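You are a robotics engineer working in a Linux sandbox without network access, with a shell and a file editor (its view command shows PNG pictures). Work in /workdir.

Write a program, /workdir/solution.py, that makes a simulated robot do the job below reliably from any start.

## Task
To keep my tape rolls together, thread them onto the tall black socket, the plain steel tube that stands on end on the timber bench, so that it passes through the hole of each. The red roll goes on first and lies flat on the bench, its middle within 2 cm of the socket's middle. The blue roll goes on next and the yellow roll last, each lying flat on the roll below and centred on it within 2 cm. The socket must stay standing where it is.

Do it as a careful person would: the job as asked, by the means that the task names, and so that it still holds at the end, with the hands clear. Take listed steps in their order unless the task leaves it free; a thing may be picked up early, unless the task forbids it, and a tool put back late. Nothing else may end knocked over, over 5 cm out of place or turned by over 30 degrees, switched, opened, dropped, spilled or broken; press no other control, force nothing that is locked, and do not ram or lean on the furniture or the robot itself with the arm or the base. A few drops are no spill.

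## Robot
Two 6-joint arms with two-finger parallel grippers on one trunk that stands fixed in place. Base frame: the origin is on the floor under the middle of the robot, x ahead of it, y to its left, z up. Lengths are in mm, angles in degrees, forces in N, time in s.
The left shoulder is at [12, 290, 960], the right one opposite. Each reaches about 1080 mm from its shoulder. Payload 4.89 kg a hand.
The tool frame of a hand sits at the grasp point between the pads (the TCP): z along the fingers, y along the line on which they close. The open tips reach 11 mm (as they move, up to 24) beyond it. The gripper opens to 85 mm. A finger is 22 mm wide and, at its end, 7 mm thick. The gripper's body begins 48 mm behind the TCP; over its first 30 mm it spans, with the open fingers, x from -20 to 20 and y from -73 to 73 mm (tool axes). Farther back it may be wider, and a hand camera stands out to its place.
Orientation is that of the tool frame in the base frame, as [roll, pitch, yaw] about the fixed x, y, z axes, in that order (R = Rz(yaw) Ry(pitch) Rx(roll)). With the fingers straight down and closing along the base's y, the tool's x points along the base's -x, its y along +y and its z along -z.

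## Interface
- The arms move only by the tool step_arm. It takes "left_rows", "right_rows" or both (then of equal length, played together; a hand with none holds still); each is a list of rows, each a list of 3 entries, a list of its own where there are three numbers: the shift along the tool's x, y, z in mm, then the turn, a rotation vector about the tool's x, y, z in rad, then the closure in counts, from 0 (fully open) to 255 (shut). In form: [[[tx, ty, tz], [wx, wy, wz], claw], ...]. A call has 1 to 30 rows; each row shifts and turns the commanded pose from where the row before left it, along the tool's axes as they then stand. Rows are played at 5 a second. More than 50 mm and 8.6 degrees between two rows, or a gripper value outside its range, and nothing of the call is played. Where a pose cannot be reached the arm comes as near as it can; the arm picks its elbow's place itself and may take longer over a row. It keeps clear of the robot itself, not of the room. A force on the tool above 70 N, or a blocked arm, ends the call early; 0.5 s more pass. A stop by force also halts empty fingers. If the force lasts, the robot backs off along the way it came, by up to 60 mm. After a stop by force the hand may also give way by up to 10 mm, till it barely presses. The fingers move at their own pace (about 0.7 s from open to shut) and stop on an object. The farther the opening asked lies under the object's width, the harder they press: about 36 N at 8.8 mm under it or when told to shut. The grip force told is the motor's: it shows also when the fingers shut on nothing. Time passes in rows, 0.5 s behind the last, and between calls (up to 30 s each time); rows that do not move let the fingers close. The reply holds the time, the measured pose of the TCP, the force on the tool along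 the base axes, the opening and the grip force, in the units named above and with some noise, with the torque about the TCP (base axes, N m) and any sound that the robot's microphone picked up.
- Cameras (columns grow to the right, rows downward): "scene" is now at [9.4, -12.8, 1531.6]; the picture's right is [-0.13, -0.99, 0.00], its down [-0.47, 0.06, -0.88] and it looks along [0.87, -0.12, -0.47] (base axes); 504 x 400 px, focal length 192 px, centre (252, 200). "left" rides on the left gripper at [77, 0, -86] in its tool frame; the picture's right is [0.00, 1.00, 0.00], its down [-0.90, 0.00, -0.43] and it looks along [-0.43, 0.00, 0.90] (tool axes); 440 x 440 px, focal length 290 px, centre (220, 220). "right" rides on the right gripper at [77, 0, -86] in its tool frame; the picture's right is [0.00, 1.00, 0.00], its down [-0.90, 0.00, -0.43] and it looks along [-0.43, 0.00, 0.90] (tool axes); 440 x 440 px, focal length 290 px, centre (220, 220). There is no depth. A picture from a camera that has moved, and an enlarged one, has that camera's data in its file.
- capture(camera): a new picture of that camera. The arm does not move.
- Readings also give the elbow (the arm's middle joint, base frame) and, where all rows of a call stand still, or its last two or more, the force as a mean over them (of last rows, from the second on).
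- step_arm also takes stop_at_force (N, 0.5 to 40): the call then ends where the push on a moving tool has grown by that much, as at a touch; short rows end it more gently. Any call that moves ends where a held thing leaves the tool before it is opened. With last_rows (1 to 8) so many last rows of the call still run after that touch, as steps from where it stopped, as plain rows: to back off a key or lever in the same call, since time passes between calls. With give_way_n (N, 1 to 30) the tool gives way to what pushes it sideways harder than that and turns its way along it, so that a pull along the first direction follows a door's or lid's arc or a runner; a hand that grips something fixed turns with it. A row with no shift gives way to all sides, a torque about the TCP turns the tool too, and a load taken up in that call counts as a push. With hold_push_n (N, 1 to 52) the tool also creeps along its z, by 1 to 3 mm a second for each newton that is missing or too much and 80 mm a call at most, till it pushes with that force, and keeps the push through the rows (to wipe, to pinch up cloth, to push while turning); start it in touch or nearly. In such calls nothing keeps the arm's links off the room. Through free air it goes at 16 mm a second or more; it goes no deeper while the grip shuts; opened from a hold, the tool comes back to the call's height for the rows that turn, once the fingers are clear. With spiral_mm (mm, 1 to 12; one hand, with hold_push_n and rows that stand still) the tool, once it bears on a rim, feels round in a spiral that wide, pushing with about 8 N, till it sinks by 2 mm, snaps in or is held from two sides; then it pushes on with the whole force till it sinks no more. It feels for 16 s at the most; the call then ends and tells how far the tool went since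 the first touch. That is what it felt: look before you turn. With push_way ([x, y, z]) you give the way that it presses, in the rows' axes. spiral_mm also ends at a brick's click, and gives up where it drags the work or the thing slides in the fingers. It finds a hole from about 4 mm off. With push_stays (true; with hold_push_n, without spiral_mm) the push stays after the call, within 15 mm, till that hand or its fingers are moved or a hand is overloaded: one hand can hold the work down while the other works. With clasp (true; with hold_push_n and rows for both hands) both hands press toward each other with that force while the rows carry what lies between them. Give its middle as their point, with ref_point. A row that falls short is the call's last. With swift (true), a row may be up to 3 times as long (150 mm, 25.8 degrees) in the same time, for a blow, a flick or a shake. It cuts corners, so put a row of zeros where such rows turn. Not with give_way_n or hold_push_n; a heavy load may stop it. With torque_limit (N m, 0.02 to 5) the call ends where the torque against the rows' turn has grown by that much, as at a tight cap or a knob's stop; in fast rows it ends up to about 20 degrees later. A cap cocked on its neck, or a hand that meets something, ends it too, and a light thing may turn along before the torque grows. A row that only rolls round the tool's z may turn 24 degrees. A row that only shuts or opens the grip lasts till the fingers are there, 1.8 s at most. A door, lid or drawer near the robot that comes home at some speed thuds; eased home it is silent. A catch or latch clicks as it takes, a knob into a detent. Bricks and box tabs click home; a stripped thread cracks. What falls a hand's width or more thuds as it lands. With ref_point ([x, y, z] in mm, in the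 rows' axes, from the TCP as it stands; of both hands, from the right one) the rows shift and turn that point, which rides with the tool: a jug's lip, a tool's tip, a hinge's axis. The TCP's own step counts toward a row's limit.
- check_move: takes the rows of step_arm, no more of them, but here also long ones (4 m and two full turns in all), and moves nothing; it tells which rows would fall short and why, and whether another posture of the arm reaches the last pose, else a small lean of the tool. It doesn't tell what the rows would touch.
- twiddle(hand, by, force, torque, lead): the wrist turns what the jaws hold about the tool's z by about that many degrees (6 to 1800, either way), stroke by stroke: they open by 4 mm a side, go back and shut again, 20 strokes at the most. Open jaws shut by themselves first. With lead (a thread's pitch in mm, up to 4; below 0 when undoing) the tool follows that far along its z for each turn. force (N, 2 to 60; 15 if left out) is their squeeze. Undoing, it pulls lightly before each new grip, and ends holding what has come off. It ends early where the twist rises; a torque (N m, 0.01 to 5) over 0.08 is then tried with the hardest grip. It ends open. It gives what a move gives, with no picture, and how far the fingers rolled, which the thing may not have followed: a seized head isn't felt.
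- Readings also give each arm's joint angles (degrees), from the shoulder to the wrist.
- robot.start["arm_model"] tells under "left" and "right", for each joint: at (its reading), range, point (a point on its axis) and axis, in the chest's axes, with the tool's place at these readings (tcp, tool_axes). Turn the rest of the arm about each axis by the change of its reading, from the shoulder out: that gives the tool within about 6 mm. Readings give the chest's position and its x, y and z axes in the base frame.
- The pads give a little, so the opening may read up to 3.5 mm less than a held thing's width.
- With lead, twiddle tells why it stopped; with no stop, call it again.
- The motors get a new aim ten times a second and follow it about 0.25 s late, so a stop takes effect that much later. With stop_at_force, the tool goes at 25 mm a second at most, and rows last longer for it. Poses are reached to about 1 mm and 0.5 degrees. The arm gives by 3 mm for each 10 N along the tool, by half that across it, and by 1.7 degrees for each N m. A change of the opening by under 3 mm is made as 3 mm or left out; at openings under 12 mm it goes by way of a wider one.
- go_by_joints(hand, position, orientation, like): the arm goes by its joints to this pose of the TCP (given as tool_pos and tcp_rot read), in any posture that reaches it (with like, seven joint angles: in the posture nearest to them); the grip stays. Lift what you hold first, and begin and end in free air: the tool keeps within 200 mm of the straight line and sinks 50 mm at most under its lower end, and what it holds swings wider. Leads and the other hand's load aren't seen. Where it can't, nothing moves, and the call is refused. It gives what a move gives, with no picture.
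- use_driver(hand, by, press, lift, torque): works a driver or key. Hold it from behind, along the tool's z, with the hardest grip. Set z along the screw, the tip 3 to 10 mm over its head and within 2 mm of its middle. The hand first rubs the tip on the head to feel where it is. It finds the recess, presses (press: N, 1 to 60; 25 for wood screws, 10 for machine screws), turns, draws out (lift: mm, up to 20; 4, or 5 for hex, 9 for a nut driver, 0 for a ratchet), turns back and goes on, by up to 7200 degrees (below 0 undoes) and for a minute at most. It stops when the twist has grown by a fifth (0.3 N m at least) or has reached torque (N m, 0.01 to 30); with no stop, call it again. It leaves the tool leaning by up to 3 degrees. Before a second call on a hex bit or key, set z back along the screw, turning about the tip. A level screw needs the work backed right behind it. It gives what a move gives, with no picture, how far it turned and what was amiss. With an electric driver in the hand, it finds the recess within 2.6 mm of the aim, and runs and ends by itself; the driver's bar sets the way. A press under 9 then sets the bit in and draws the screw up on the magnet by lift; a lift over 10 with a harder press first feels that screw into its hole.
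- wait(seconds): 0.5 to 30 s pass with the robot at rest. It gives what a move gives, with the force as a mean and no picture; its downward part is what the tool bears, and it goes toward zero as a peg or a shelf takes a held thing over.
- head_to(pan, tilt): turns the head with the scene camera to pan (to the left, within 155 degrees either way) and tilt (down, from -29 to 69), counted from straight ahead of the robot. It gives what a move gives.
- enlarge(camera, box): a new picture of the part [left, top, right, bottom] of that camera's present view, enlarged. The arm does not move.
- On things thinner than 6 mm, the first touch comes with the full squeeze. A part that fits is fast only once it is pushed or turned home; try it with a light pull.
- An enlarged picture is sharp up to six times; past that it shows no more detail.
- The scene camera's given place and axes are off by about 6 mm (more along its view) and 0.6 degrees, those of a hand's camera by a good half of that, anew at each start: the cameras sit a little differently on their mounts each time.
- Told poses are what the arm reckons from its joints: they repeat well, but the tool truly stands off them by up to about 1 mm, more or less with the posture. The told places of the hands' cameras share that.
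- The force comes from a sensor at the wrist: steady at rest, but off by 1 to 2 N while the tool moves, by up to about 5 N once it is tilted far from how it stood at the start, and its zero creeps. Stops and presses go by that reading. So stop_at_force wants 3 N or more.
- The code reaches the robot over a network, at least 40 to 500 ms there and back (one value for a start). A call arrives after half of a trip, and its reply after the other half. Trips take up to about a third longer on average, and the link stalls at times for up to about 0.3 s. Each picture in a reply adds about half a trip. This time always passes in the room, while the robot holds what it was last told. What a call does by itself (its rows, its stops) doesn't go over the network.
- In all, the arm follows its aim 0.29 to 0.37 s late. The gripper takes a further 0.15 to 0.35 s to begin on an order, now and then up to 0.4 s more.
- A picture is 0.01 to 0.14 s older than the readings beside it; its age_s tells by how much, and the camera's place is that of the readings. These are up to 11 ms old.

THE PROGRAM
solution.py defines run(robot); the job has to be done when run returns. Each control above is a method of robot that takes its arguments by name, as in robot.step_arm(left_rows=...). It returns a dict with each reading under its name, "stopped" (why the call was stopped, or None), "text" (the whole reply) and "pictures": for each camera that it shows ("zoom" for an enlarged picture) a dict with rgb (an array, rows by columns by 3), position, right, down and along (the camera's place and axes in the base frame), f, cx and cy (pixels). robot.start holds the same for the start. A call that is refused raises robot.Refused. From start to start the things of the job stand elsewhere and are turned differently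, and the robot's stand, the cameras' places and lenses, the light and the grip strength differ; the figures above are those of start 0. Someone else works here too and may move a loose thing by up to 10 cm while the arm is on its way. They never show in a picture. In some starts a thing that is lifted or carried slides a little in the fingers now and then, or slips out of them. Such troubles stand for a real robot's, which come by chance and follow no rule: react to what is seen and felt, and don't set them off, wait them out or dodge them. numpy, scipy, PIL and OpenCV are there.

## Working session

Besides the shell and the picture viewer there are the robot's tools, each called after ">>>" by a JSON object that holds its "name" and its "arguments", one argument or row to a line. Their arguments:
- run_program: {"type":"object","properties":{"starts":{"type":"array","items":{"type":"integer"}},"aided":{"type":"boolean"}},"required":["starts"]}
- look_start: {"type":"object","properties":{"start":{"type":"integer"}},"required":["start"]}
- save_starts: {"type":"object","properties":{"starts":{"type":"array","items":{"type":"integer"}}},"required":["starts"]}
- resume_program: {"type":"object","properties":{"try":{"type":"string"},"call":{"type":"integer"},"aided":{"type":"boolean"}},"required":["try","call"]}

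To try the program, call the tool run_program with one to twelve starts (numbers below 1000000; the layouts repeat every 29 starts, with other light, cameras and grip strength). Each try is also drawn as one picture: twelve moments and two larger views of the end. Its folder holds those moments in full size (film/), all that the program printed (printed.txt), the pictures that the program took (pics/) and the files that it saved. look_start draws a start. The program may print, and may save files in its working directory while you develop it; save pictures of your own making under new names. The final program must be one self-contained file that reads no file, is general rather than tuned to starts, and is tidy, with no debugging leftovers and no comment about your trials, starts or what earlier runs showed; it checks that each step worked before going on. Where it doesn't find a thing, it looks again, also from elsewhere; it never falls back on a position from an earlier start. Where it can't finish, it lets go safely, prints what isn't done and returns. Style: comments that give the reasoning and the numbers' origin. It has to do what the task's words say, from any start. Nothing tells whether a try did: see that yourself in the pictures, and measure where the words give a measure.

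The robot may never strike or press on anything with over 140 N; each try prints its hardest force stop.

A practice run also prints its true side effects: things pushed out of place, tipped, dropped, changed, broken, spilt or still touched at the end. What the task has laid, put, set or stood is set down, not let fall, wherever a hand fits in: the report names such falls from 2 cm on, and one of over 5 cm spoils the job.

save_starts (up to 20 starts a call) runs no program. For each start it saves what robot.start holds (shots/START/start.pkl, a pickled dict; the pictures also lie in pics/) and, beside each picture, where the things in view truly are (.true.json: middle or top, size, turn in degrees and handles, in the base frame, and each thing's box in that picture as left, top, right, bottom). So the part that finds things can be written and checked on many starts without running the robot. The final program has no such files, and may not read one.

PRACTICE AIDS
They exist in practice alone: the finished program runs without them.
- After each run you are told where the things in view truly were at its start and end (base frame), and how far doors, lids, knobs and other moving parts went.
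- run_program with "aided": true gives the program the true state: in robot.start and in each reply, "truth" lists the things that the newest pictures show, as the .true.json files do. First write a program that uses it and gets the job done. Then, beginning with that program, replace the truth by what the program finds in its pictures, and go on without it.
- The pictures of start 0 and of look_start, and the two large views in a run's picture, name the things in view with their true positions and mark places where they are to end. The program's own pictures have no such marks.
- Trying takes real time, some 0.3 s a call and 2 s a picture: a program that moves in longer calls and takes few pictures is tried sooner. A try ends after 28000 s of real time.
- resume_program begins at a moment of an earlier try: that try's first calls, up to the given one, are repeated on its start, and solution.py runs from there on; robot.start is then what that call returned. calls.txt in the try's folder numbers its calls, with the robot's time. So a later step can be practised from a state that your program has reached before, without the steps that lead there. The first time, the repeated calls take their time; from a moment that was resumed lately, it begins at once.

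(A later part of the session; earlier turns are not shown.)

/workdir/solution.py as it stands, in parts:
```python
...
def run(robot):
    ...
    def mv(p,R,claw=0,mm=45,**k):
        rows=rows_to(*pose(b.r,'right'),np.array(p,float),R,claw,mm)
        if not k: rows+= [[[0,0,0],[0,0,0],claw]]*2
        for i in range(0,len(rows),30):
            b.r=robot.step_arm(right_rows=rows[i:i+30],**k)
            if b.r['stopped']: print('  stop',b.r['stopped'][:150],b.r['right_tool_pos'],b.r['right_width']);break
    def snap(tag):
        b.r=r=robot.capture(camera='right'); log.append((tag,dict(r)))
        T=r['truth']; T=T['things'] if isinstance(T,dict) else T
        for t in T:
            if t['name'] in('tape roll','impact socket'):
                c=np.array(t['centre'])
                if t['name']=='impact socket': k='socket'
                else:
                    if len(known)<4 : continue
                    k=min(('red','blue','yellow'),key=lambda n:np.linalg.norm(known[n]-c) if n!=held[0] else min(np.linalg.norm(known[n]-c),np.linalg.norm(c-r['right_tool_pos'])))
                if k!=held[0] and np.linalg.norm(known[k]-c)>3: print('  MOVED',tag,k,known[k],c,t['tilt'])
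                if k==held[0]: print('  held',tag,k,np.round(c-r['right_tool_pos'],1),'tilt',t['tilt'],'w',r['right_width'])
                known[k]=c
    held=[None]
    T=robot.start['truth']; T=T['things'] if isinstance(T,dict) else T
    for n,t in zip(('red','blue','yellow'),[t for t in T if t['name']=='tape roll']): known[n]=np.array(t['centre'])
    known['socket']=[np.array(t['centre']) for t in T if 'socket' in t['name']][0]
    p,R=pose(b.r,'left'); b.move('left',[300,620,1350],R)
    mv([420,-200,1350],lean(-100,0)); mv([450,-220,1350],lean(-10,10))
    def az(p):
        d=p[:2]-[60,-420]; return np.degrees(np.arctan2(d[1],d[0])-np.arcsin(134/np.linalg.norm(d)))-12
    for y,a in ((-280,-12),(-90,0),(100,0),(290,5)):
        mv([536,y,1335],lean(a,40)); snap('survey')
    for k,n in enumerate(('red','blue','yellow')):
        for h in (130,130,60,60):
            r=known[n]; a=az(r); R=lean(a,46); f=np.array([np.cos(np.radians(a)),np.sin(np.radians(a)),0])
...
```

>>> {"name": "run_program", "arguments": {
  "starts": [1,3,4,6,7,9,10,13],
  "aided": true
}}

```text
start 1: the program crashed; ended at 12 s after 5 calls; force stops 0; side effects: none; picture: runs/004_start1/film.png
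truly, at the start (base frame, mm): tape roll middle [718.0, 197.0, 1080.0], turned -107.0 degrees; tape roll middle [848.0, -126.0, 1080.0], turned -100.0 degrees; tape roll middle [687.0, 74.0, 1080.0], turned 40.0 degrees; impact socket middle [856.0, -1.0, 1107.0], turned -90.0 degrees; shop rag middle [694.0, -200.0, 1071.0], its own corners [[641.0, -101.0, 1071.0], [649.0, -300.0, 1071.0], [654.0, -302.0, 1073.0], [642.0, -104.0, 1074.0]], 52% lying open
truly, at the end (base frame, mm): tape roll middle [718.0, 197.0, 1080.0], turned -107.0 degrees; tape roll middle [848.0, -126.0, 1080.0], turned -100.0 degrees; tape roll middle [687.0, 74.0, 1080.0], turned 40.0 degrees; impact socket middle [856.0, -1.0, 1107.0], turned -90.0 degrees; shop rag middle [694.0, -200.0, 1071.0], its own corners [[641.0, -101.0, 1071.0], [649.0, -300.0, 1071.0], [654.0, -302.0, 1073.0], [642.0, -104.0, 1074.0]], 52% lying open; hardware pack middle [770.0, -400.0, 1125.0], turned -76.0 degrees
move [ 300  620 1350] -> [300.2, 620.1, 1350.5] [-180.0, -0.1, 180.0] [-65.1, -18.5, 0.0, 72.7, 54.1, 90.1, -65.1] None [-0.3, -0.3, -0.5] 85.2 [] 1.5
Traceback (most recent call last):
  File "solution.py", line 80, in run
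    mv([536,y,1335],lean(a,40)); snap('survey')
    ~~^^^^^^^^^^^^^^^^^^^^^^^^^
  File "solution.py", line 53, in mv
    rows=rows_to(*pose(b.r,'right'),np.array(p,float),R,claw,mm)
                  ~~~~^^^^^^^^^^^^^
  File "solution.py", line 34, in pose
    return np.array(r[hand+'_tool_pos']),Rot.from_euler('xyz',r[hand+'_tcp_rot'],degrees=True).as_matrix()
                    ~^^^^^^^^^^^^^^^^^^
KeyError: 'right_tool_pos'

start 3: the program crashed; ended at 14 s after 5 calls; force stops 0; side effects: none; picture: runs/004_start3/film.png
truly, at the start (base frame, mm): tape roll middle [684.0, 117.0, 1079.0], turned 44.0 degrees; tape roll middle [808.0, -279.0, 1080.0], turned -95.0 degrees; tape roll middle [651.0, -75.0, 1080.0], turned 180.0 degrees; impact socket middle [908.0, -98.0, 1107.0], turned -90.0 degrees; shop rag middle [644.0, -250.0, 1071.0], its own corners [[591.0, -151.0, 1071.0], [599.0, -350.0, 1071.0], [604.0, -352.0, 1073.0], [592.0, -154.0, 1074.0]], 52% lying open; polish tin middle [670.0, 260.0, 1130.0], turned -90.0 degrees
truly, at the end (base frame, mm): tape roll middle [684.0, 117.0, 1079.0], turned 44.0 degrees; tape roll middle [808.0, -279.0, 1080.0], turned -95.0 degrees; tape roll middle [651.0, -75.0, 1080.0], turned 180.0 degrees; impact socket middle [908.0, -98.0, 1107.0], turned -90.0 degrees; shop rag middle [644.0, -250.0, 1071.0], its own corners [[591.0, -151.0, 1071.0], [599.0, -350.0, 1071.0], [604.0, -352.0, 1073.0], [592.0, -154.0, 1074.0]], 52% lying open; hardware pack middle [720.0, -450.0, 1125.0], turned -76.0 degrees; clamp middle [900.0, -385.0, 1195.0], turned -90.0 degrees; funnel middle [670.0, 550.0, 1140.0], turned -90.0 degrees
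move [ 300  620 1350] -> [299.1, 620.3, 1349.3] [-179.8, 0.0, 180.0] [-65.5, -18.7, 0.0, 72.9, 54.0, 89.9, -65.5] None [0.1, -0.5, 0.2] 85.1 [] 3.4
Traceback (most recent call last):
  File "solution.py", line 80, in run
    mv([536,y,1335],lean(a,40)); snap('survey')
    ~~^^^^^^^^^^^^^^^^^^^^^^^^^
  File "solution.py", line 53, in mv
    rows=rows_to(*pose(b.r,'right'),np.array(p,float),R,claw,mm)
                  ~~~~^^^^^^^^^^^^^
  File "solution.py", line 34, in pose
    return np.array(r[hand+'_tool_pos']),Rot.from_euler('xyz',r[hand+'_tcp_rot'],degrees=True).as_matrix()
                    ~^^^^^^^^^^^^^^^^^^
KeyError: 'right_tool_pos'

start 4: the program crashed; ended at 12 s after 5 calls; force stops 0; side effects: none; picture: runs/004_start4/film.png
truly, at the start (base frame, mm): tape roll middle [799.0, 199.0, 1080.0], turned 75.0 degrees; tape roll middle [853.0, -115.0, 1080.0], turned 17.0 degrees; tape roll middle [708.0, -30.0, 1080.0], turned 143.0 degrees; impact socket middle [874.0, 10.0, 1107.0], turned -90.0 degrees; shop rag middle [694.0, -200.0, 1071.0], its own corners [[641.0, -101.0, 1071.0], [649.0, -300.0, 1071.0], [654.0, -302.0, 1073.0], [642.0, -104.0, 1074.0]], 52% lying open; polish tin middle [720.0, 310.0, 1130.0], turned -90.0 degrees
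truly, at the end (base frame, mm): tape roll middle [799.0, 199.0, 1080.0], turned 75.0 degrees; tape roll middle [853.0, -115.0, 1080.0], turned 17.0 degrees; tape roll middle [708.0, -30.0, 1080.0], turned 143.0 degrees; impact socket middle [874.0, 10.0, 1107.0], turned -90.0 degrees; shop rag middle [694.0, -200.0, 1071.0], its own corners [[641.0, -101.0, 1071.0], [649.0, -300.0, 1071.0], [654.0, -302.0, 1073.0], [642.0, -104.0, 1074.0]], 52% lying open; hardware pack middle [770.0, -400.0, 1125.0], turned -76.0 degrees
move [ 300  620 1350] -> [299.6, 620.7, 1349.3] [-179.9, 0.0, 180.0] [-65.4, -18.7, 0.0, 72.9, 54.2, 89.9, -65.4] None [-0.2, -0.4, 0.1] 85.1 [] 2.9
Traceback (most recent call last):
  File "solution.py", line 80, in run
    mv([536,y,1335],lean(a,40)); snap('survey')
    ~~^^^^^^^^^^^^^^^^^^^^^^^^^
  File "solution.py", line 53, in mv
    rows=rows_to(*pose(b.r,'right'),np.array(p,float),R,claw,mm)
                  ~~~~^^^^^^^^^^^^^
  File "solution.py", line 34, in pose
    return np.array(r[hand+'_tool_pos']),Rot.from_euler('xyz',r[hand+'_tcp_rot'],degrees=True).as_matrix()
                    ~^^^^^^^^^^^^^^^^^^
KeyError: 'right_tool_pos'

start 6: the program crashed; ended at 12 s after 5 calls; force stops 0; side effects: none; picture: runs/004_start6/film.png
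truly, at the start (base frame, mm): tape roll middle [689.0, 243.0, 1080.0], turned 76.0 degrees; tape roll middle [807.0, -91.0, 1079.0], turned -138.0 degrees; tape roll middle [662.0, 8.0, 1080.0], turned 67.0 degrees; impact socket middle [930.0, -2.0, 1107.0], turned -90.0 degrees; shop rag middle [644.0, -150.0, 1071.0], its own corners [[591.0, -51.0, 1071.0], [599.0, -250.0, 1071.0], [604.0, -252.0, 1073.0], [592.0, -54.0, 1074.0]], 52% lying open; polish tin middle [670.0, 360.0, 1130.0], turned -90.0 degrees
truly, at the end (base frame, mm): tape roll middle [689.0, 243.0, 1080.0], turned 76.0 degrees; tape roll middle [807.0, -91.0, 1079.0], turned -138.0 degrees; tape roll middle [662.0, 8.0, 1080.0], turned 67.0 degrees; impact socket middle [930.0, -2.0, 1107.0], turned -90.0 degrees; hardware pack middle [720.0, -350.0, 1125.0], turned -76.0 degrees; shop rag middle [644.0, -150.0, 1071.0], its own corners [[591.0, -51.0, 1071.0], [599.0, -250.0, 1071.0], [604.0, -252.0, 1073.0], [592.0, -54.0, 1074.0]], 52% lying open; clamp middle [900.0, -285.0, 1195.0], turned -90.0 degrees; screwdriver middle [630.0, -670.0, 1085.0], turned -90.0 degrees; funnel middle [670.0, 650.0, 1140.0], turned -90.0 degrees; wax tin middle [680.0, 520.0, 1135.0], turned -90.0 degrees
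move [ 300  620 1350] -> [300.3, 619.5, 1350.9] [-179.8, 0.1, 179.9] [-65.2, -18.5, 0.0, 72.5, 53.9, 89.9, -65.3] None [0.4, 0.2, 0.0] 85.3 [] 2.9
Traceback (most recent call last):
  File "solution.py", line 80, in run
    mv([536,y,1335],lean(a,40)); snap('survey')
    ~~^^^^^^^^^^^^^^^^^^^^^^^^^
  File "solution.py", line 53, in mv
    rows=rows_to(*pose(b.r,'right'),np.array(p,float),R,claw,mm)
                  ~~~~^^^^^^^^^^^^^
  File "solution.py", line 34, in pose
    return np.array(r[hand+'_tool_pos']),Rot.from_euler('xyz',r[hand+'_tcp_rot'],degrees=True).as_matrix()
                    ~^^^^^^^^^^^^^^^^^^
KeyError: 'right_tool_pos'

start 7: the program crashed; ended at 12 s after 5 calls; force stops 0; side effects: none; picture: runs/004_start7/film.png
truly, at the start (base frame, mm): tape roll middle [680.0, 150.0, 1080.0], turned -90.0 degrees; timber bench middle part top [810.0, 540.0, 1070.0], turned -90.0 degrees; tape roll middle [751.0, -214.0, 1080.0], turned 169.0 degrees; tape roll middle [626.0, -41.0, 1080.0], turned 157.0 degrees; impact socket middle [831.0, -30.0, 1107.0], turned -90.0 degrees; funnel middle [670.0, 600.0, 1140.0], turned -90.0 degrees; wax tin middle [680.0, 470.0, 1135.0], turned -90.0 degrees; flashlight middle [683.0, 720.0, 1088.0], turned -90.0 degrees; screwdriver middle [630.0, 790.0, 1084.0], turned -90.0 degrees; tackle box lid latch middle [783.0, 600.0, 1295.0], turned to 0.0 degrees (shut 0.0, open 70.0); shop rag middle [644.0, -200.0, 1071.0], its own corners [[591.0, -101.0, 1071.0], [599.0, -300.0, 1071.0], [604.0, -302.0, 1073.0], [592.0, -104.0, 1074.0]], 52% lying open
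truly, at the end (base frame, mm): tape roll middle [680.0, 150.0, 1080.0], turned -90.0 degrees; timber bench middle part top [810.0, 540.0, 1070.0], turned -90.0 degrees; tape roll middle [751.0, -214.0, 1080.0], turned 169.0 degrees; tape roll middle [626.0, -41.0, 1080.0], turned 157.0 degrees; impact socket middle [831.0, -30.0, 1107.0], turned -90.0 degrees; shop rag middle [644.0, -200.0, 1071.0], its own corners [[591.0, -101.0, 1071.0], [599.0, -300.0, 1071.0], [604.0, -302.0, 1073.0], [592.0, -104.0, 1074.0]], 52% lying open; hardware pack middle [720.0, -400.0, 1125.0], turned -76.0 degrees; clamp middle [900.0, -335.0, 1195.0], turned -90.0 degrees; funnel middle [670.0, 600.0, 1140.0], turned -90.0 degrees
truly, parts that move: tackle box lid latch turns from 0 (shut) to 70 (open) degrees: 0 at the start, 0 to 0 on the way, 0 at the end
move [ 300  620 1350] -> [300.6, 619.5, 1349.6] [179.9, 0.1, 180.0] [-65.1, -18.8, 0.0, 73.0, 54.4, 89.9, -65.1] None [0.1, 0.0, 0.1] 85.3 [] 1.3
Traceback (most recent call last):
  File "solution.py", line 80, in run
    mv([536,y,1335],lean(a,40)); snap('survey')
    ~~^^^^^^^^^^^^^^^^^^^^^^^^^
  File "solution.py", line 53, in mv
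    rows=rows_to(*pose(b.r,'right'),np.array(p,float),R,claw,mm)
                  ~~~~^^^^^^^^^^^^^
  File "solution.py", line 34, in pose
    return np.array(r[hand+'_tool_pos']),Rot.from_euler('xyz',r[hand+'_tcp_rot'],degrees=True).as_matrix()
                    ~^^^^^^^^^^^^^^^^^^
KeyError: 'right_tool_pos'

start 9: the program crashed; ended at 13 s after 5 calls; force stops 0; side effects: none; picture: runs/004_start9/film.png
truly, at the start (base frame, mm): tape roll middle [714.0, 183.0, 1080.0], turned 121.0 degrees; tape roll middle [770.0, -120.0, 1080.0], turned -90.0 degrees; tape roll middle [662.0, 38.0, 1080.0], turned 111.0 degrees; impact socket middle [880.0, -2.0, 1107.0], turned -90.0 degrees; shop rag middle [644.0, -200.0, 1071.0], its own corners [[591.0, -101.0, 1071.0], [599.0, -300.0, 1071.0], [604.0, -302.0, 1073.0], [592.0, -104.0, 1074.0]], 52% lying open; polish tin middle [670.0, 310.0, 1130.0], turned -90.0 degrees
truly, at the end (base frame, mm): tape roll middle [714.0, 183.0, 1080.0], turned 121.0 degrees; tape roll middle [770.0, -120.0, 1080.0], turned -90.0 degrees; tape roll middle [662.0, 38.0, 1080.0], turned 111.0 degrees; impact socket middle [880.0, -2.0, 1107.0], turned -90.0 degrees; shop rag middle [644.0, -200.0, 1071.0], its own corners [[591.0, -101.0, 1071.0], [599.0, -300.0, 1071.0], [604.0, -302.0, 1073.0], [592.0, -104.0, 1074.0]], 52% lying open; hardware pack middle [720.0, -400.0, 1125.0], turned -76.0 degrees; clamp middle [900.0, -335.0, 1195.0], turned -90.0 degrees; funnel middle [670.0, 600.0, 1140.0], turned -90.0 degrees
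move [ 300  620 1350] -> [299.8, 618.5, 1349.4] [-180.0, 0.0, 180.0] [-65.1, -18.8, 0.0, 73.0, 54.2, 90.0, -65.1] None [0.2, 0.1, -0.6] 85.1 [] 3.8
Traceback (most recent call last):
  File "solution.py", line 80, in run
    mv([536,y,1335],lean(a,40)); snap('survey')
    ~~^^^^^^^^^^^^^^^^^^^^^^^^^
  File "solution.py", line 53, in mv
    rows=rows_to(*pose(b.r,'right'),np.array(p,float),R,claw,mm)
                  ~~~~^^^^^^^^^^^^^
  File "solution.py", line 34, in pose
    return np.array(r[hand+'_tool_pos']),Rot.from_euler('xyz',r[hand+'_tcp_rot'],degrees=True).as_matrix()
                    ~^^^^^^^^^^^^^^^^^^
KeyError: 'right_tool_pos'

start 10: the program crashed; ended at 10 s after 5 calls; force stops 0; side effects: none; picture: runs/004_start10/film.png
truly, at the start (base frame, mm): tape roll middle [708.0, 199.0, 1080.0], turned -121.0 degrees; timber bench middle part top [810.0, 540.0, 1070.0], turned -90.0 degrees; tape roll middle [807.0, -148.0, 1080.0], turned 165.0 degrees; tape roll middle [658.0, 44.0, 1080.0], turned 83.0 degrees; impact socket middle [807.0, -34.0, 1107.0], turned -90.0 degrees; shop rag middle [644.0, -200.0, 1071.0], its own corners [[591.0, -101.0, 1071.0], [599.0, -300.0, 1071.0], [604.0, -302.0, 1073.0], [592.0, -104.0, 1074.0]], 52% lying open; funnel middle [670.0, 600.0, 1140.0], turned -90.0 degrees; wax tin middle [680.0, 470.0, 1135.0], turned -90.0 degrees; flashlight middle [683.0, 720.0, 1088.0], turned -90.0 degrees; screwdriver middle [630.0, 790.0, 1084.0], turned -90.0 degrees; tackle box lid latch middle [783.0, 600.0, 1295.0], turned to 0.0 degrees (shut 0.0, open 70.0)
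truly, at the end (base frame, mm): tape roll middle [708.0, 199.0, 1080.0], turned -121.0 degrees; timber bench middle part top [810.0, 540.0, 1070.0], turned -90.0 degrees; tape roll middle [807.0, -148.0, 1080.0], turned 165.0 degrees; tape roll middle [658.0, 44.0, 1080.0], turned 83.0 degrees; impact socket middle [807.0, -34.0, 1107.0], turned -90.0 degrees; shop rag middle [644.0, -200.0, 1071.0], its own corners [[591.0, -101.0, 1071.0], [599.0, -300.0, 1071.0], [604.0, -302.0, 1073.0], [592.0, -104.0, 1074.0]], 52% lying open; hardware pack middle [720.0, -400.0, 1125.0], turned -76.0 degrees; clamp middle [900.0, -335.0, 1195.0], turned -90.0 degrees; funnel middle [670.0, 600.0, 1140.0], turned -90.0 degrees
truly, parts that move: tackle box lid latch turns from 0 (shut) to 70 (open) degrees: 0 at the start, 0 to 0 on the way, 0 at the end
move [ 300  620 1350] -> [299.8, 619.9, 1350.0] [179.9, 0.2, 180.0] [-65.4, -18.9, 0.0, 73.0, 54.4, 89.9, -65.4] None [-0.5, -0.1, -0.4] 85.3 [] 1.2
Traceback (most recent call last):
  File "solution.py", line 80, in run
    mv([536,y,1335],lean(a,40)); snap('survey')
    ~~^^^^^^^^^^^^^^^^^^^^^^^^^
  File "solution.py", line 53, in mv
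    rows=rows_to(*pose(b.r,'right'),np.array(p,float),R,claw,mm)
                  ~~~~^^^^^^^^^^^^^
  File "solution.py", line 34, in pose
    return np.array(r[hand+'_tool_pos']),Rot.from_euler('xyz',r[hand+'_tcp_rot'],degrees=True).as_matrix()
                    ~^^^^^^^^^^^^^^^^^^
KeyError: 'right_tool_pos'

start 13: the program crashed; ended at 12 s after 5 calls; force stops 0; side effects: none; picture: runs/004_start13/film.png
truly, at the start (base frame, mm): tape roll middle [711.0, 188.0, 1080.0], turned -84.0 degrees; tape roll middle [764.0, -207.0, 1080.0], turned -49.0 degrees; tape roll middle [680.0, -47.0, 1080.0], turned -85.0 degrees; impact socket middle [856.0, -17.0, 1107.0], turned -90.0 degrees; shop rag middle [644.0, -200.0, 1071.0], its own corners [[591.0, -101.0, 1071.0], [599.0, -300.0, 1071.0], [604.0, -302.0, 1073.0], [592.0, -104.0, 1074.0]], 52% lying open; polish tin middle [670.0, 310.0, 1130.0], turned -90.0 degrees
truly, at the end (base frame, mm): tape roll middle [711.0, 188.0, 1080.0], turned -84.0 degrees; tape roll middle [764.0, -207.0, 1080.0], turned -49.0 degrees; tape roll middle [680.0, -47.0, 1080.0], turned -85.0 degrees; impact socket middle [856.0, -17.0, 1107.0], turned -90.0 degrees; shop rag middle [644.0, -200.0, 1071.0], its own corners [[591.0, -101.0, 1071.0], [599.0, -300.0, 1071.0], [604.0, -302.0, 1073.0], [592.0, -104.0, 1074.0]], 52% lying open; hardware pack middle [720.0, -400.0, 1125.0], turned -76.0 degrees; clamp middle [900.0, -335.0, 1195.0], turned -90.0 degrees; funnel middle [670.0, 600.0, 1140.0], turned -90.0 degrees
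move [ 300  620 1350] -> [299.9, 620.2, 1350.8] [-179.8, 0.1, -180.0] [-65.3, -18.5, 0.0, 72.6, 54.0, 89.9, -65.4] None [-0.2, -0.1, -1.3] 85.1 [] 3.0
Traceback (most recent call last):
  File "solution.py", line 80, in run
    mv([536,y,1335],lean(a,40)); snap('survey')
    ~~^^^^^^^^^^^^^^^^^^^^^^^^^
  File "solution.py", line 53, in mv
    rows=rows_to(*pose(b.r,'right'),np.array(p,float),R,claw,mm)
                  ~~~~^^^^^^^^^^^^^
  File "solution.py", line 34, in pose
    return np.array(r[hand+'_tool_pos']),Rot.from_euler('xyz',r[hand+'_tcp_rot'],degrees=True).as_matrix()
                    ~^^^^^^^^^^^^^^^^^^
KeyError: 'right_tool_pos'
```

```bash
cd /workdir; sed -i "s/b.r=r=robot.capture(camera='right'); log.append((tag,dict(r)))/r={**b.r,**robot.capture(camera='right')}; log.append((tag,r))/" solution.py; sed -i "s/b.move('left',\[300,620,1350\],R)/b.r=robot.step_arm(left_rows=rows_to(p,R,np.array([300,620,1350.]),R,0))/" solution.py
```

```text
(no output)
```

>>> {"name": "run_program", "arguments": {
  "starts": [1],
  "aided": true
}}

```text
start 1: the program ran to its end; ended at 136 s after 89 calls; force stops 0; side effects: none; picture: runs/005_start1/film.png
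truly, at the start (base frame, mm): tape roll middle [718.0, 197.0, 1080.0], turned -107.0 degrees; tape roll middle [848.0, -126.0, 1080.0], turned -100.0 degrees; tape roll middle [687.0, 74.0, 1080.0], turned 40.0 degrees; impact socket middle [856.0, -1.0, 1107.0], turned -90.0 degrees; shop rag middle [694.0, -200.0, 1071.0], its own corners [[641.0, -101.0, 1071.0], [649.0, -300.0, 1071.0], [654.0, -302.0, 1073.0], [642.0, -104.0, 1074.0]], 52% lying open
truly, at the end (base frame, mm): tape roll middle [856.0, -1.0, 1080.0], turned -122.0 degrees; tape roll middle [855.0, -2.0, 1099.0], turned -91.0 degrees; tape roll middle [856.0, -1.0, 1118.0], turned 31.0 degrees; impact socket middle [856.0, -1.0, 1107.0], turned -90.0 degrees; shop rag middle [694.0, -200.0, 1071.0], its own corners [[641.0, -101.0, 1071.0], [649.0, -300.0, 1071.0], [654.0, -302.0, 1073.0], [642.0, -104.0, 1074.0]], 52% lying open; hardware pack middle [770.0, -400.0, 1125.0], turned -76.0 degrees
truly, parts that move: tackle box lid latch turns from 0 (shut) to 70 (open) degrees: 0 at the start, 0 to 0 on the way, 0 at the end; tackle box top drawer slides from 0 (shut) to 134 (open) mm: 0 at the start, 0 to 0 on the way, 0 at the end; tackle box second drawer slides from 0 (shut) to 134 (open) mm: 0 at the start, 0 to 0 on the way, 0 at the end; tackle box bottom drawer slides from 0 (shut) to 134 (open) mm: 0 at the start, 0 to 0 on the way, 0 at the end; black tool case lid turns from 0 (shut) to 105 (open) degrees: -0 at the start, -0 to -0 on the way, -0 at the end
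  held gripped red [ 3.4  2.1 -8.8] tilt 0 w 79.6
  held lifted red [ 3.2  1.6 -9.4] tilt 0 w 79.6
  held over red [ 4.2  0.8 -9.3] tilt 0 w 79.6
  held over red [ 4.2  0.5 -9.6] tilt 0 w 79.6
  stop stopped in row 22 (right hand): the force on the tool changed by as much as was asked; the commanded pose now lies on the row's line, as far along as  [852.4, -1.4, 1088.8] 79.6
  held down red [ 3.6  0.4 -8.8] tilt 0 w 79.6
  held gripped blue [ 2.8 -0.1 -9.1] tilt 0 w 79.2
  held lifted blue [ 3.   0.  -9.2] tilt 0 w 79.2
  held over blue [  3.2   0.5 -13.9] tilt 0 w 78.8
  held over blue [  3.2   0.2 -13.3] tilt 0 w 78.8
  stop stopped in row 18 (right hand): the force on the tool changed by as much as was asked; the commanded pose now lies on the row's line, as far along as  [852.2, -1.9, 1112.0] 78.8
  held down blue [  2.8  -0.1 -13. ] tilt 0 w 78.8
  held gripped yellow [ 3.   1.1 -9.3] tilt 0 w 79.6
  held lifted yellow [ 3.3  0.8 -9.6] tilt 0 w 79.6
  held over yellow [ 3.5 -0.2 -9.7] tilt 0 w 79.6
  held over yellow [ 3.7  0.7 -9.9] tilt 0 w 79.6
  stop stopped in row 14 (right hand): the force on the tool changed by as much as was asked; the commanded pose now lies on the row's line, as far along as  [852.4, -1.7, 1127.6] 79.6
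  held down yellow [ 3.6  0.7 -9.6] tilt 0 w 79.6
```

```bash
cd /workdir; python3 - <<'E'
s=open('solution.py').read()
s=s.replace("if b.r['stopped']: print('  stop',b.r['stopped'][:150],b.r['right_tool_pos'],b.r['right_width']);break","if b.r['stopped']:\n                if 'as was asked' not in b.r['stopped']: print('  stop',b.r['stopped'][:250],b.r['right_tool_pos'],b.r['right_width'])\n                break")
s=s.replace("if k==held[0]: print(","if k==held[0] and (t['tilt'] or abs(c[2]-r['right_tool_pos'][2]+9.3)>1.5): print(")
open('solution.py','w').write(s)
E
```

```text
(no output)
```

>>> {"name": "run_program", "arguments": {
  "starts": [3,6,7,9,13,17],
  "aided": true
}}

```text
start 3: the program ran to its end; ended at 137 s after 89 calls; force stops 0; side effects: none; picture: runs/006_start3/film.png
truly, at the start (base frame, mm): tape roll middle [684.0, 117.0, 1079.0], turned 44.0 degrees; tape roll middle [808.0, -279.0, 1080.0], turned -95.0 degrees; tape roll middle [651.0, -75.0, 1080.0], turned 180.0 degrees; impact socket middle [908.0, -98.0, 1107.0], turned -90.0 degrees; shop rag middle [644.0, -250.0, 1071.0], its own corners [[591.0, -151.0, 1071.0], [599.0, -350.0, 1071.0], [604.0, -352.0, 1073.0], [592.0, -154.0, 1074.0]], 52% lying open; polish tin middle [670.0, 260.0, 1130.0], turned -90.0 degrees
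truly, at the end (base frame, mm): tape roll middle [907.0, -98.0, 1080.0], turned 25.0 degrees; tape roll middle [906.0, -98.0, 1099.0], turned -83.0 degrees; tape roll middle [907.0, -98.0, 1118.0], turned 173.0 degrees; impact socket middle [908.0, -98.0, 1107.0], turned -90.0 degrees; shop rag middle [644.0, -250.0, 1071.0], its own corners [[591.0, -151.0, 1071.0], [599.0, -350.0, 1071.0], [604.0, -352.0, 1073.0], [592.0, -154.0, 1074.0]], 52% lying open; hardware pack middle [720.0, -450.0, 1125.0], turned -76.0 degrees; clamp middle [900.0, -385.0, 1195.0], turned -90.0 degrees; funnel middle [670.0, 550.0, 1140.0], turned -90.0 degrees
truly, parts that move: tackle box lid latch turns from 0 (shut) to 70 (open) degrees: 0 at the start, 0 to 0 on the way, 0 at the end; tackle box top drawer slides from 0 (shut) to 134 (open) mm: 0 at the start, 0 to 0 on the way, 0 at the end; black tool case lid turns from 0 (shut) to 105 (open) degrees: -0 at the start, -0 to -0 on the way, -0 at the end
  held over red [ 3.2  0.2 -8.2] tilt 1 w 79.4

start 6: the program ran to its end; ended at 41 s after 32 calls; force stops 0; side effects: tape roll was dropped, not set down; tape roll was let fall 8 cm into its place; picture: runs/006_start6/film.png
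truly, at the start (base frame, mm): tape roll middle [689.0, 243.0, 1080.0], turned 76.0 degrees; tape roll middle [807.0, -91.0, 1079.0], turned -138.0 degrees; tape roll middle [662.0, 8.0, 1080.0], turned 67.0 degrees; impact socket middle [930.0, -2.0, 1107.0], turned -90.0 degrees; shop rag middle [644.0, -150.0, 1071.0], its own corners [[591.0, -51.0, 1071.0], [599.0, -250.0, 1071.0], [604.0, -252.0, 1073.0], [592.0, -54.0, 1074.0]], 52% lying open; polish tin middle [670.0, 360.0, 1130.0], turned -90.0 degrees
truly, at the end (base frame, mm): tape roll middle [693.0, 233.0, 1080.0], turned 76.0 degrees; tape roll middle [807.0, -91.0, 1079.0], turned -138.0 degrees; tape roll middle [662.0, 8.0, 1080.0], turned 67.0 degrees; impact socket middle [930.0, -2.0, 1107.0], turned -90.0 degrees; hardware pack middle [720.0, -350.0, 1125.0], turned -76.0 degrees; shop rag middle [644.0, -150.0, 1071.0], its own corners [[591.0, -51.0, 1071.0], [599.0, -250.0, 1071.0], [604.0, -252.0, 1073.0], [592.0, -54.0, 1074.0]], 52% lying open; clamp middle [900.0, -285.0, 1195.0], turned -90.0 degrees; screwdriver middle [630.0, -670.0, 1085.0], turned -90.0 degrees; funnel middle [670.0, 650.0, 1140.0], turned -90.0 degrees; wax tin middle [680.0, 520.0, 1135.0], turned -90.0 degrees
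truly, parts that move: tackle box lid latch turns from 0 (shut) to 70 (open) degrees: 0 at the start, 0 to 0 on the way, 0 at the end; tackle box top drawer slides from 0 (shut) to 134 (open) mm: 0 at the start, 0 to 0 on the way, 0 at the end; tackle box second drawer slides from 0 (shut) to 134 (open) mm: 0 at the start, 0 to 0 on the way, 0 at the end; tackle box bottom drawer slides from 0 (shut) to 134 (open) mm: 0 at the start, 0 to 0 on the way, 0 at the end
  stop stopped in row 5 (right hand): the held thing left the tool; the commanded pose is now the measured one [686.7, 241.5, 1200.1] 68.3
  held lifted red [   6.3   -8.5 -120.1] tilt 0 w 68.3
LOST
  held survey2 red [ 156.9  133.9 -255. ] tilt 0 w 85.3
  held survey2 red [ 157.1  322.7 -255.2] tilt 0 w 85.3
  held survey2 red [ 156.8  512.9 -254.9] tilt 0 w 85.3

start 7: the program ran to its end; ended at 135 s after 89 calls; force stops 0; side effects: none; picture: runs/006_start7/film.png
truly, at the start (base frame, mm): tape roll middle [680.0, 150.0, 1080.0], turned -90.0 degrees; timber bench middle part top [810.0, 540.0, 1070.0], turned -90.0 degrees; tape roll middle [751.0, -214.0, 1080.0], turned 169.0 degrees; tape roll middle [626.0, -41.0, 1080.0], turned 157.0 degrees; impact socket middle [831.0, -30.0, 1107.0], turned -90.0 degrees; funnel middle [670.0, 600.0, 1140.0], turned -90.0 degrees; wax tin middle [680.0, 470.0, 1135.0], turned -90.0 degrees; flashlight middle [683.0, 720.0, 1088.0], turned -90.0 degrees; screwdriver middle [630.0, 790.0, 1084.0], turned -90.0 degrees; tackle box lid latch middle [783.0, 600.0, 1295.0], turned to 0.0 degrees (shut 0.0, open 70.0); shop rag middle [644.0, -200.0, 1071.0], its own corners [[591.0, -101.0, 1071.0], [599.0, -300.0, 1071.0],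 [604.0, -302.0, 1073.0], [592.0, -104.0, 1074.0]], 52% lying open
truly, at the end (base frame, mm): tape roll middle [831.0, -30.0, 1080.0], turned -105.0 degrees; timber bench middle part top [810.0, 540.0, 1070.0], turned -90.0 degrees; tape roll middle [830.0, -30.0, 1099.0], turned 180.0 degrees; tape roll middle [830.0, -30.0, 1118.0], turned 153.0 degrees; impact socket middle [831.0, -30.0, 1107.0], turned -90.0 degrees; shop rag middle [644.0, -200.0, 1071.0], its own corners [[591.0, -101.0, 1071.0], [599.0, -300.0, 1071.0], [604.0, -302.0, 1073.0], [592.0, -104.0, 1074.0]], 52% lying open; hardware pack middle [720.0, -400.0, 1125.0], turned -76.0 degrees; clamp middle [900.0, -335.0, 1195.0], turned -90.0 degrees; funnel middle [670.0, 600.0, 1140.0], turned -90.0 degrees
truly, parts that move: tackle box lid latch turns from 0 (shut) to 70 (open) degrees: 0 at the start, 0 to 0 on the way, 0 at the end; black tool case lid turns from 0 (shut) to 105 (open) degrees: -0 at the start, -0 to -0 on the way, -0 at the end
  held lifted red [  3.2   1.1 -10.8] tilt 1 w 79.6
  held over blue [ 3.2  0.4 -9.5] tilt 1 w 79.6

start 9: the program ran to its end; ended at 121 s after 89 calls; force stops 0; side effects: none; picture: runs/006_start9/film.png
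truly, at the start (base frame, mm): tape roll middle [714.0, 183.0, 1080.0], turned 121.0 degrees; tape roll middle [770.0, -120.0, 1080.0], turned -90.0 degrees; tape roll middle [662.0, 38.0, 1080.0], turned 111.0 degrees; impact socket middle [880.0, -2.0, 1107.0], turned -90.0 degrees; shop rag middle [644.0, -200.0, 1071.0], its own corners [[591.0, -101.0, 1071.0], [599.0, -300.0, 1071.0], [604.0, -302.0, 1073.0], [592.0, -104.0, 1074.0]], 52% lying open; polish tin middle [670.0, 310.0, 1130.0], turned -90.0 degrees
truly, at the end (base frame, mm): tape roll middle [878.0, -3.0, 1080.0], turned 106.0 degrees; tape roll middle [878.0, -2.0, 1099.0], turned -84.0 degrees; tape roll middle [878.0, -2.0, 1118.0], turned 104.0 degrees; impact socket middle [880.0, -2.0, 1107.0], turned -90.0 degrees; shop rag middle [644.0, -200.0, 1071.0], its own corners [[591.0, -101.0, 1071.0], [599.0, -300.0, 1071.0], [604.0, -302.0, 1073.0], [592.0, -104.0, 1074.0]], 52% lying open; hardware pack middle [720.0, -400.0, 1125.0], turned -76.0 degrees; clamp middle [900.0, -335.0, 1195.0], turned -90.0 degrees; funnel middle [670.0, 600.0, 1140.0], turned -90.0 degrees
truly, parts that move: tackle box lid latch turns from 0 (shut) to 70 (open) degrees: 0 at the start, 0 to 0 on the way, 0 at the end; tackle box top drawer slides from 0 (shut) to 134 (open) mm: 0 at the start, 0 to 0 on the way, 0 at the end; tackle box second drawer slides from 0 (shut) to 134 (open) mm: 0 at the start, 0 to 0 on the way, 0 at the end; tackle box bottom drawer slides from 0 (shut) to 134 (open) mm: 0 at the start, 0 to 0 on the way, 0 at the end; black tool case lid turns from 0 (shut) to 105 (open) degrees: -0 at the start, -0 to -0 on the way, -0 at the end
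  held lifted red [ 2.1  1.3 -9.1] tilt 1 w 79.2
  held lifted blue [ 3.3 -0.1 -9.5] tilt 1 w 80.1

start 13: the program ran to its end; ended at 40 s after 32 calls; force stops 0; side effects: none; picture: runs/006_start13/film.png
truly, at the start (base frame, mm): tape roll middle [711.0, 188.0, 1080.0], turned -84.0 degrees; tape roll middle [764.0, -207.0, 1080.0], turned -49.0 degrees; tape roll middle [680.0, -47.0, 1080.0], turned -85.0 degrees; impact socket middle [856.0, -17.0, 1107.0], turned -90.0 degrees; shop rag middle [644.0, -200.0, 1071.0], its own corners [[591.0, -101.0, 1071.0], [599.0, -300.0, 1071.0], [604.0, -302.0, 1073.0], [592.0, -104.0, 1074.0]], 52% lying open; polish tin middle [670.0, 310.0, 1130.0], turned -90.0 degrees
truly, at the end (base frame, mm): tape roll middle [714.0, 189.0, 1080.0], turned -81.0 degrees; tape roll middle [764.0, -207.0, 1080.0], turned -49.0 degrees; tape roll middle [680.0, -47.0, 1080.0], turned -85.0 degrees; impact socket middle [856.0, -17.0, 1107.0], turned -90.0 degrees; shop rag middle [644.0, -200.0, 1071.0], its own corners [[591.0, -101.0, 1071.0], [599.0, -300.0, 1071.0], [604.0, -302.0, 1073.0], [592.0, -104.0, 1074.0]], 52% lying open; hardware pack middle [720.0, -400.0, 1125.0], turned -76.0 degrees; clamp middle [900.0, -335.0, 1195.0], turned -90.0 degrees; funnel middle [670.0, 600.0, 1140.0], turned -90.0 degrees
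truly, parts that move: tackle box lid latch turns from 0 (shut) to 70 (open) degrees: 0 at the start, 0 to 0 on the way, 0 at the end; tackle box top drawer slides from 0 (shut) to 134 (open) mm: 0 at the start, 0 to 0 on the way, 0 at the end; tackle box second drawer slides from 0 (shut) to 134 (open) mm: 0 at the start, 0 to 0 on the way, 0 at the end; tackle box bottom drawer slides from 0 (shut) to 134 (open) mm: 0 at the start, 0 to 0 on the way, 0 at the end
  stop stopped in row 5 (right hand): the held thing left the tool; the commanded pose is now the measured one [708.6, 186.9, 1199.8] 53.3
  held lifted red [   5.4    2.1 -119.8] tilt 0 w 53.3
LOST
  held survey2 red [ 178.5   89.  -254.8] tilt 0 w 85.1
  held survey2 red [ 177.8  278.7 -255.5] tilt 0 w 85.1
  held survey2 red [ 178.2  468.9 -254.8] tilt 0 w 85.1

start 17: the program ran to its end; ended at 84 s after 56 calls; force stops 0; side effects: none; picture: runs/006_start17/film.png
truly, at the start (base frame, mm): tape roll middle [681.0, 121.0, 1080.0], turned 15.0 degrees; tape roll middle [804.0, -167.0, 1080.0], turned 62.0 degrees; tape roll middle [650.0, -25.0, 1080.0], turned -170.0 degrees; impact socket middle [834.0, -9.0, 1107.0], turned -90.0 degrees; shop rag middle [644.0, -200.0, 1071.0], its own corners [[591.0, -101.0, 1071.0], [599.0, -300.0, 1071.0], [604.0, -302.0, 1073.0], [592.0, -104.0, 1074.0]], 52% lying open; polish tin middle [670.0, 310.0, 1130.0], turned -90.0 degrees
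truly, at the end (base frame, mm): tape roll middle [835.0, -9.0, 1080.0], turned 2.0 degrees; tape roll middle [804.0, -167.0, 1080.0], turned 61.0 degrees; tape roll middle [650.0, -25.0, 1080.0], turned -170.0 degrees; impact socket middle [834.0, -9.0, 1107.0], turned -90.0 degrees; shop rag middle [644.0, -200.0, 1071.0], its own corners [[591.0, -101.0, 1071.0], [599.0, -300.0, 1071.0], [604.0, -302.0, 1073.0], [592.0, -104.0, 1074.0]], 52% lying open; hardware pack middle [720.0, -400.0, 1125.0], turned -76.0 degrees; clamp middle [900.0, -335.0, 1195.0], turned -90.0 degrees; funnel middle [670.0, 600.0, 1140.0], turned -90.0 degrees
truly, parts that move: tackle box lid latch turns from 0 (shut) to 70 (open) degrees: 0 at the start, 0 to 0 on the way, 0 at the end; black tool case lid turns from 0 (shut) to 105 (open) degrees: -0 at the start, -0 to -0 on the way, -0 at the end
  stop stopped in row 5 (right hand): the held thing left the tool; the commanded pose is now the measured one [801.2, -166.8, 1199.9] 67.6
  held lifted blue [   2.8   -0.2 -119.9] tilt 0 w 67.6
LOST
  held survey2 blue [ 267.9 -267.  -254.5] tilt 0 w 85.2
  held survey2 blue [ 267.4  -77.2 -254.3] tilt 0 w 85.2
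  held survey2 blue [ 268.8  113.3 -255.4] tilt 0 w 85.2
```

```bash
cd /workdir; cat > logs.py <<'E'
import pickle,glob,numpy as np,cv2
def load(d): return pickle.load(open(d+'/log.pkl','rb'))
DIRS=sorted(glob.glob('runs/00[56]_start*'))
def grid(ims,cols,out):
    h=max(i.shape[0] for i in ims);w=max(i.shape[1] for i in ims);rows=(len(ims)+cols-1)//cols
    W=np.zeros((rows*h,cols*w,3),np.uint8)
    for j,i in enumerate(ims):
        if i.ndim==2: i=np.dstack([i]*3)
        W[(j//cols)*h:(j//cols)*h+i.shape[0],(j%cols)*w:(j%cols)*w+i.shape[1]]=i
    cv2.imwrite(out,W[...,::-1])
E
python3 -c "
from logs import *
ims=[]
for d in DIRS[:1]+DIRS[3:6]:
    L=load(d); ims+=[r['pictures']['right']['rgb'] for t,r in L[:4]]
grid(ims,4,'v/a.png'); print(DIRS)"
```

```text
['runs/005_start1', 'runs/006_start13', 'runs/006_start17', 'runs/006_start3', 'runs/006_start6', 'runs/006_start7', 'runs/006_start9']
```

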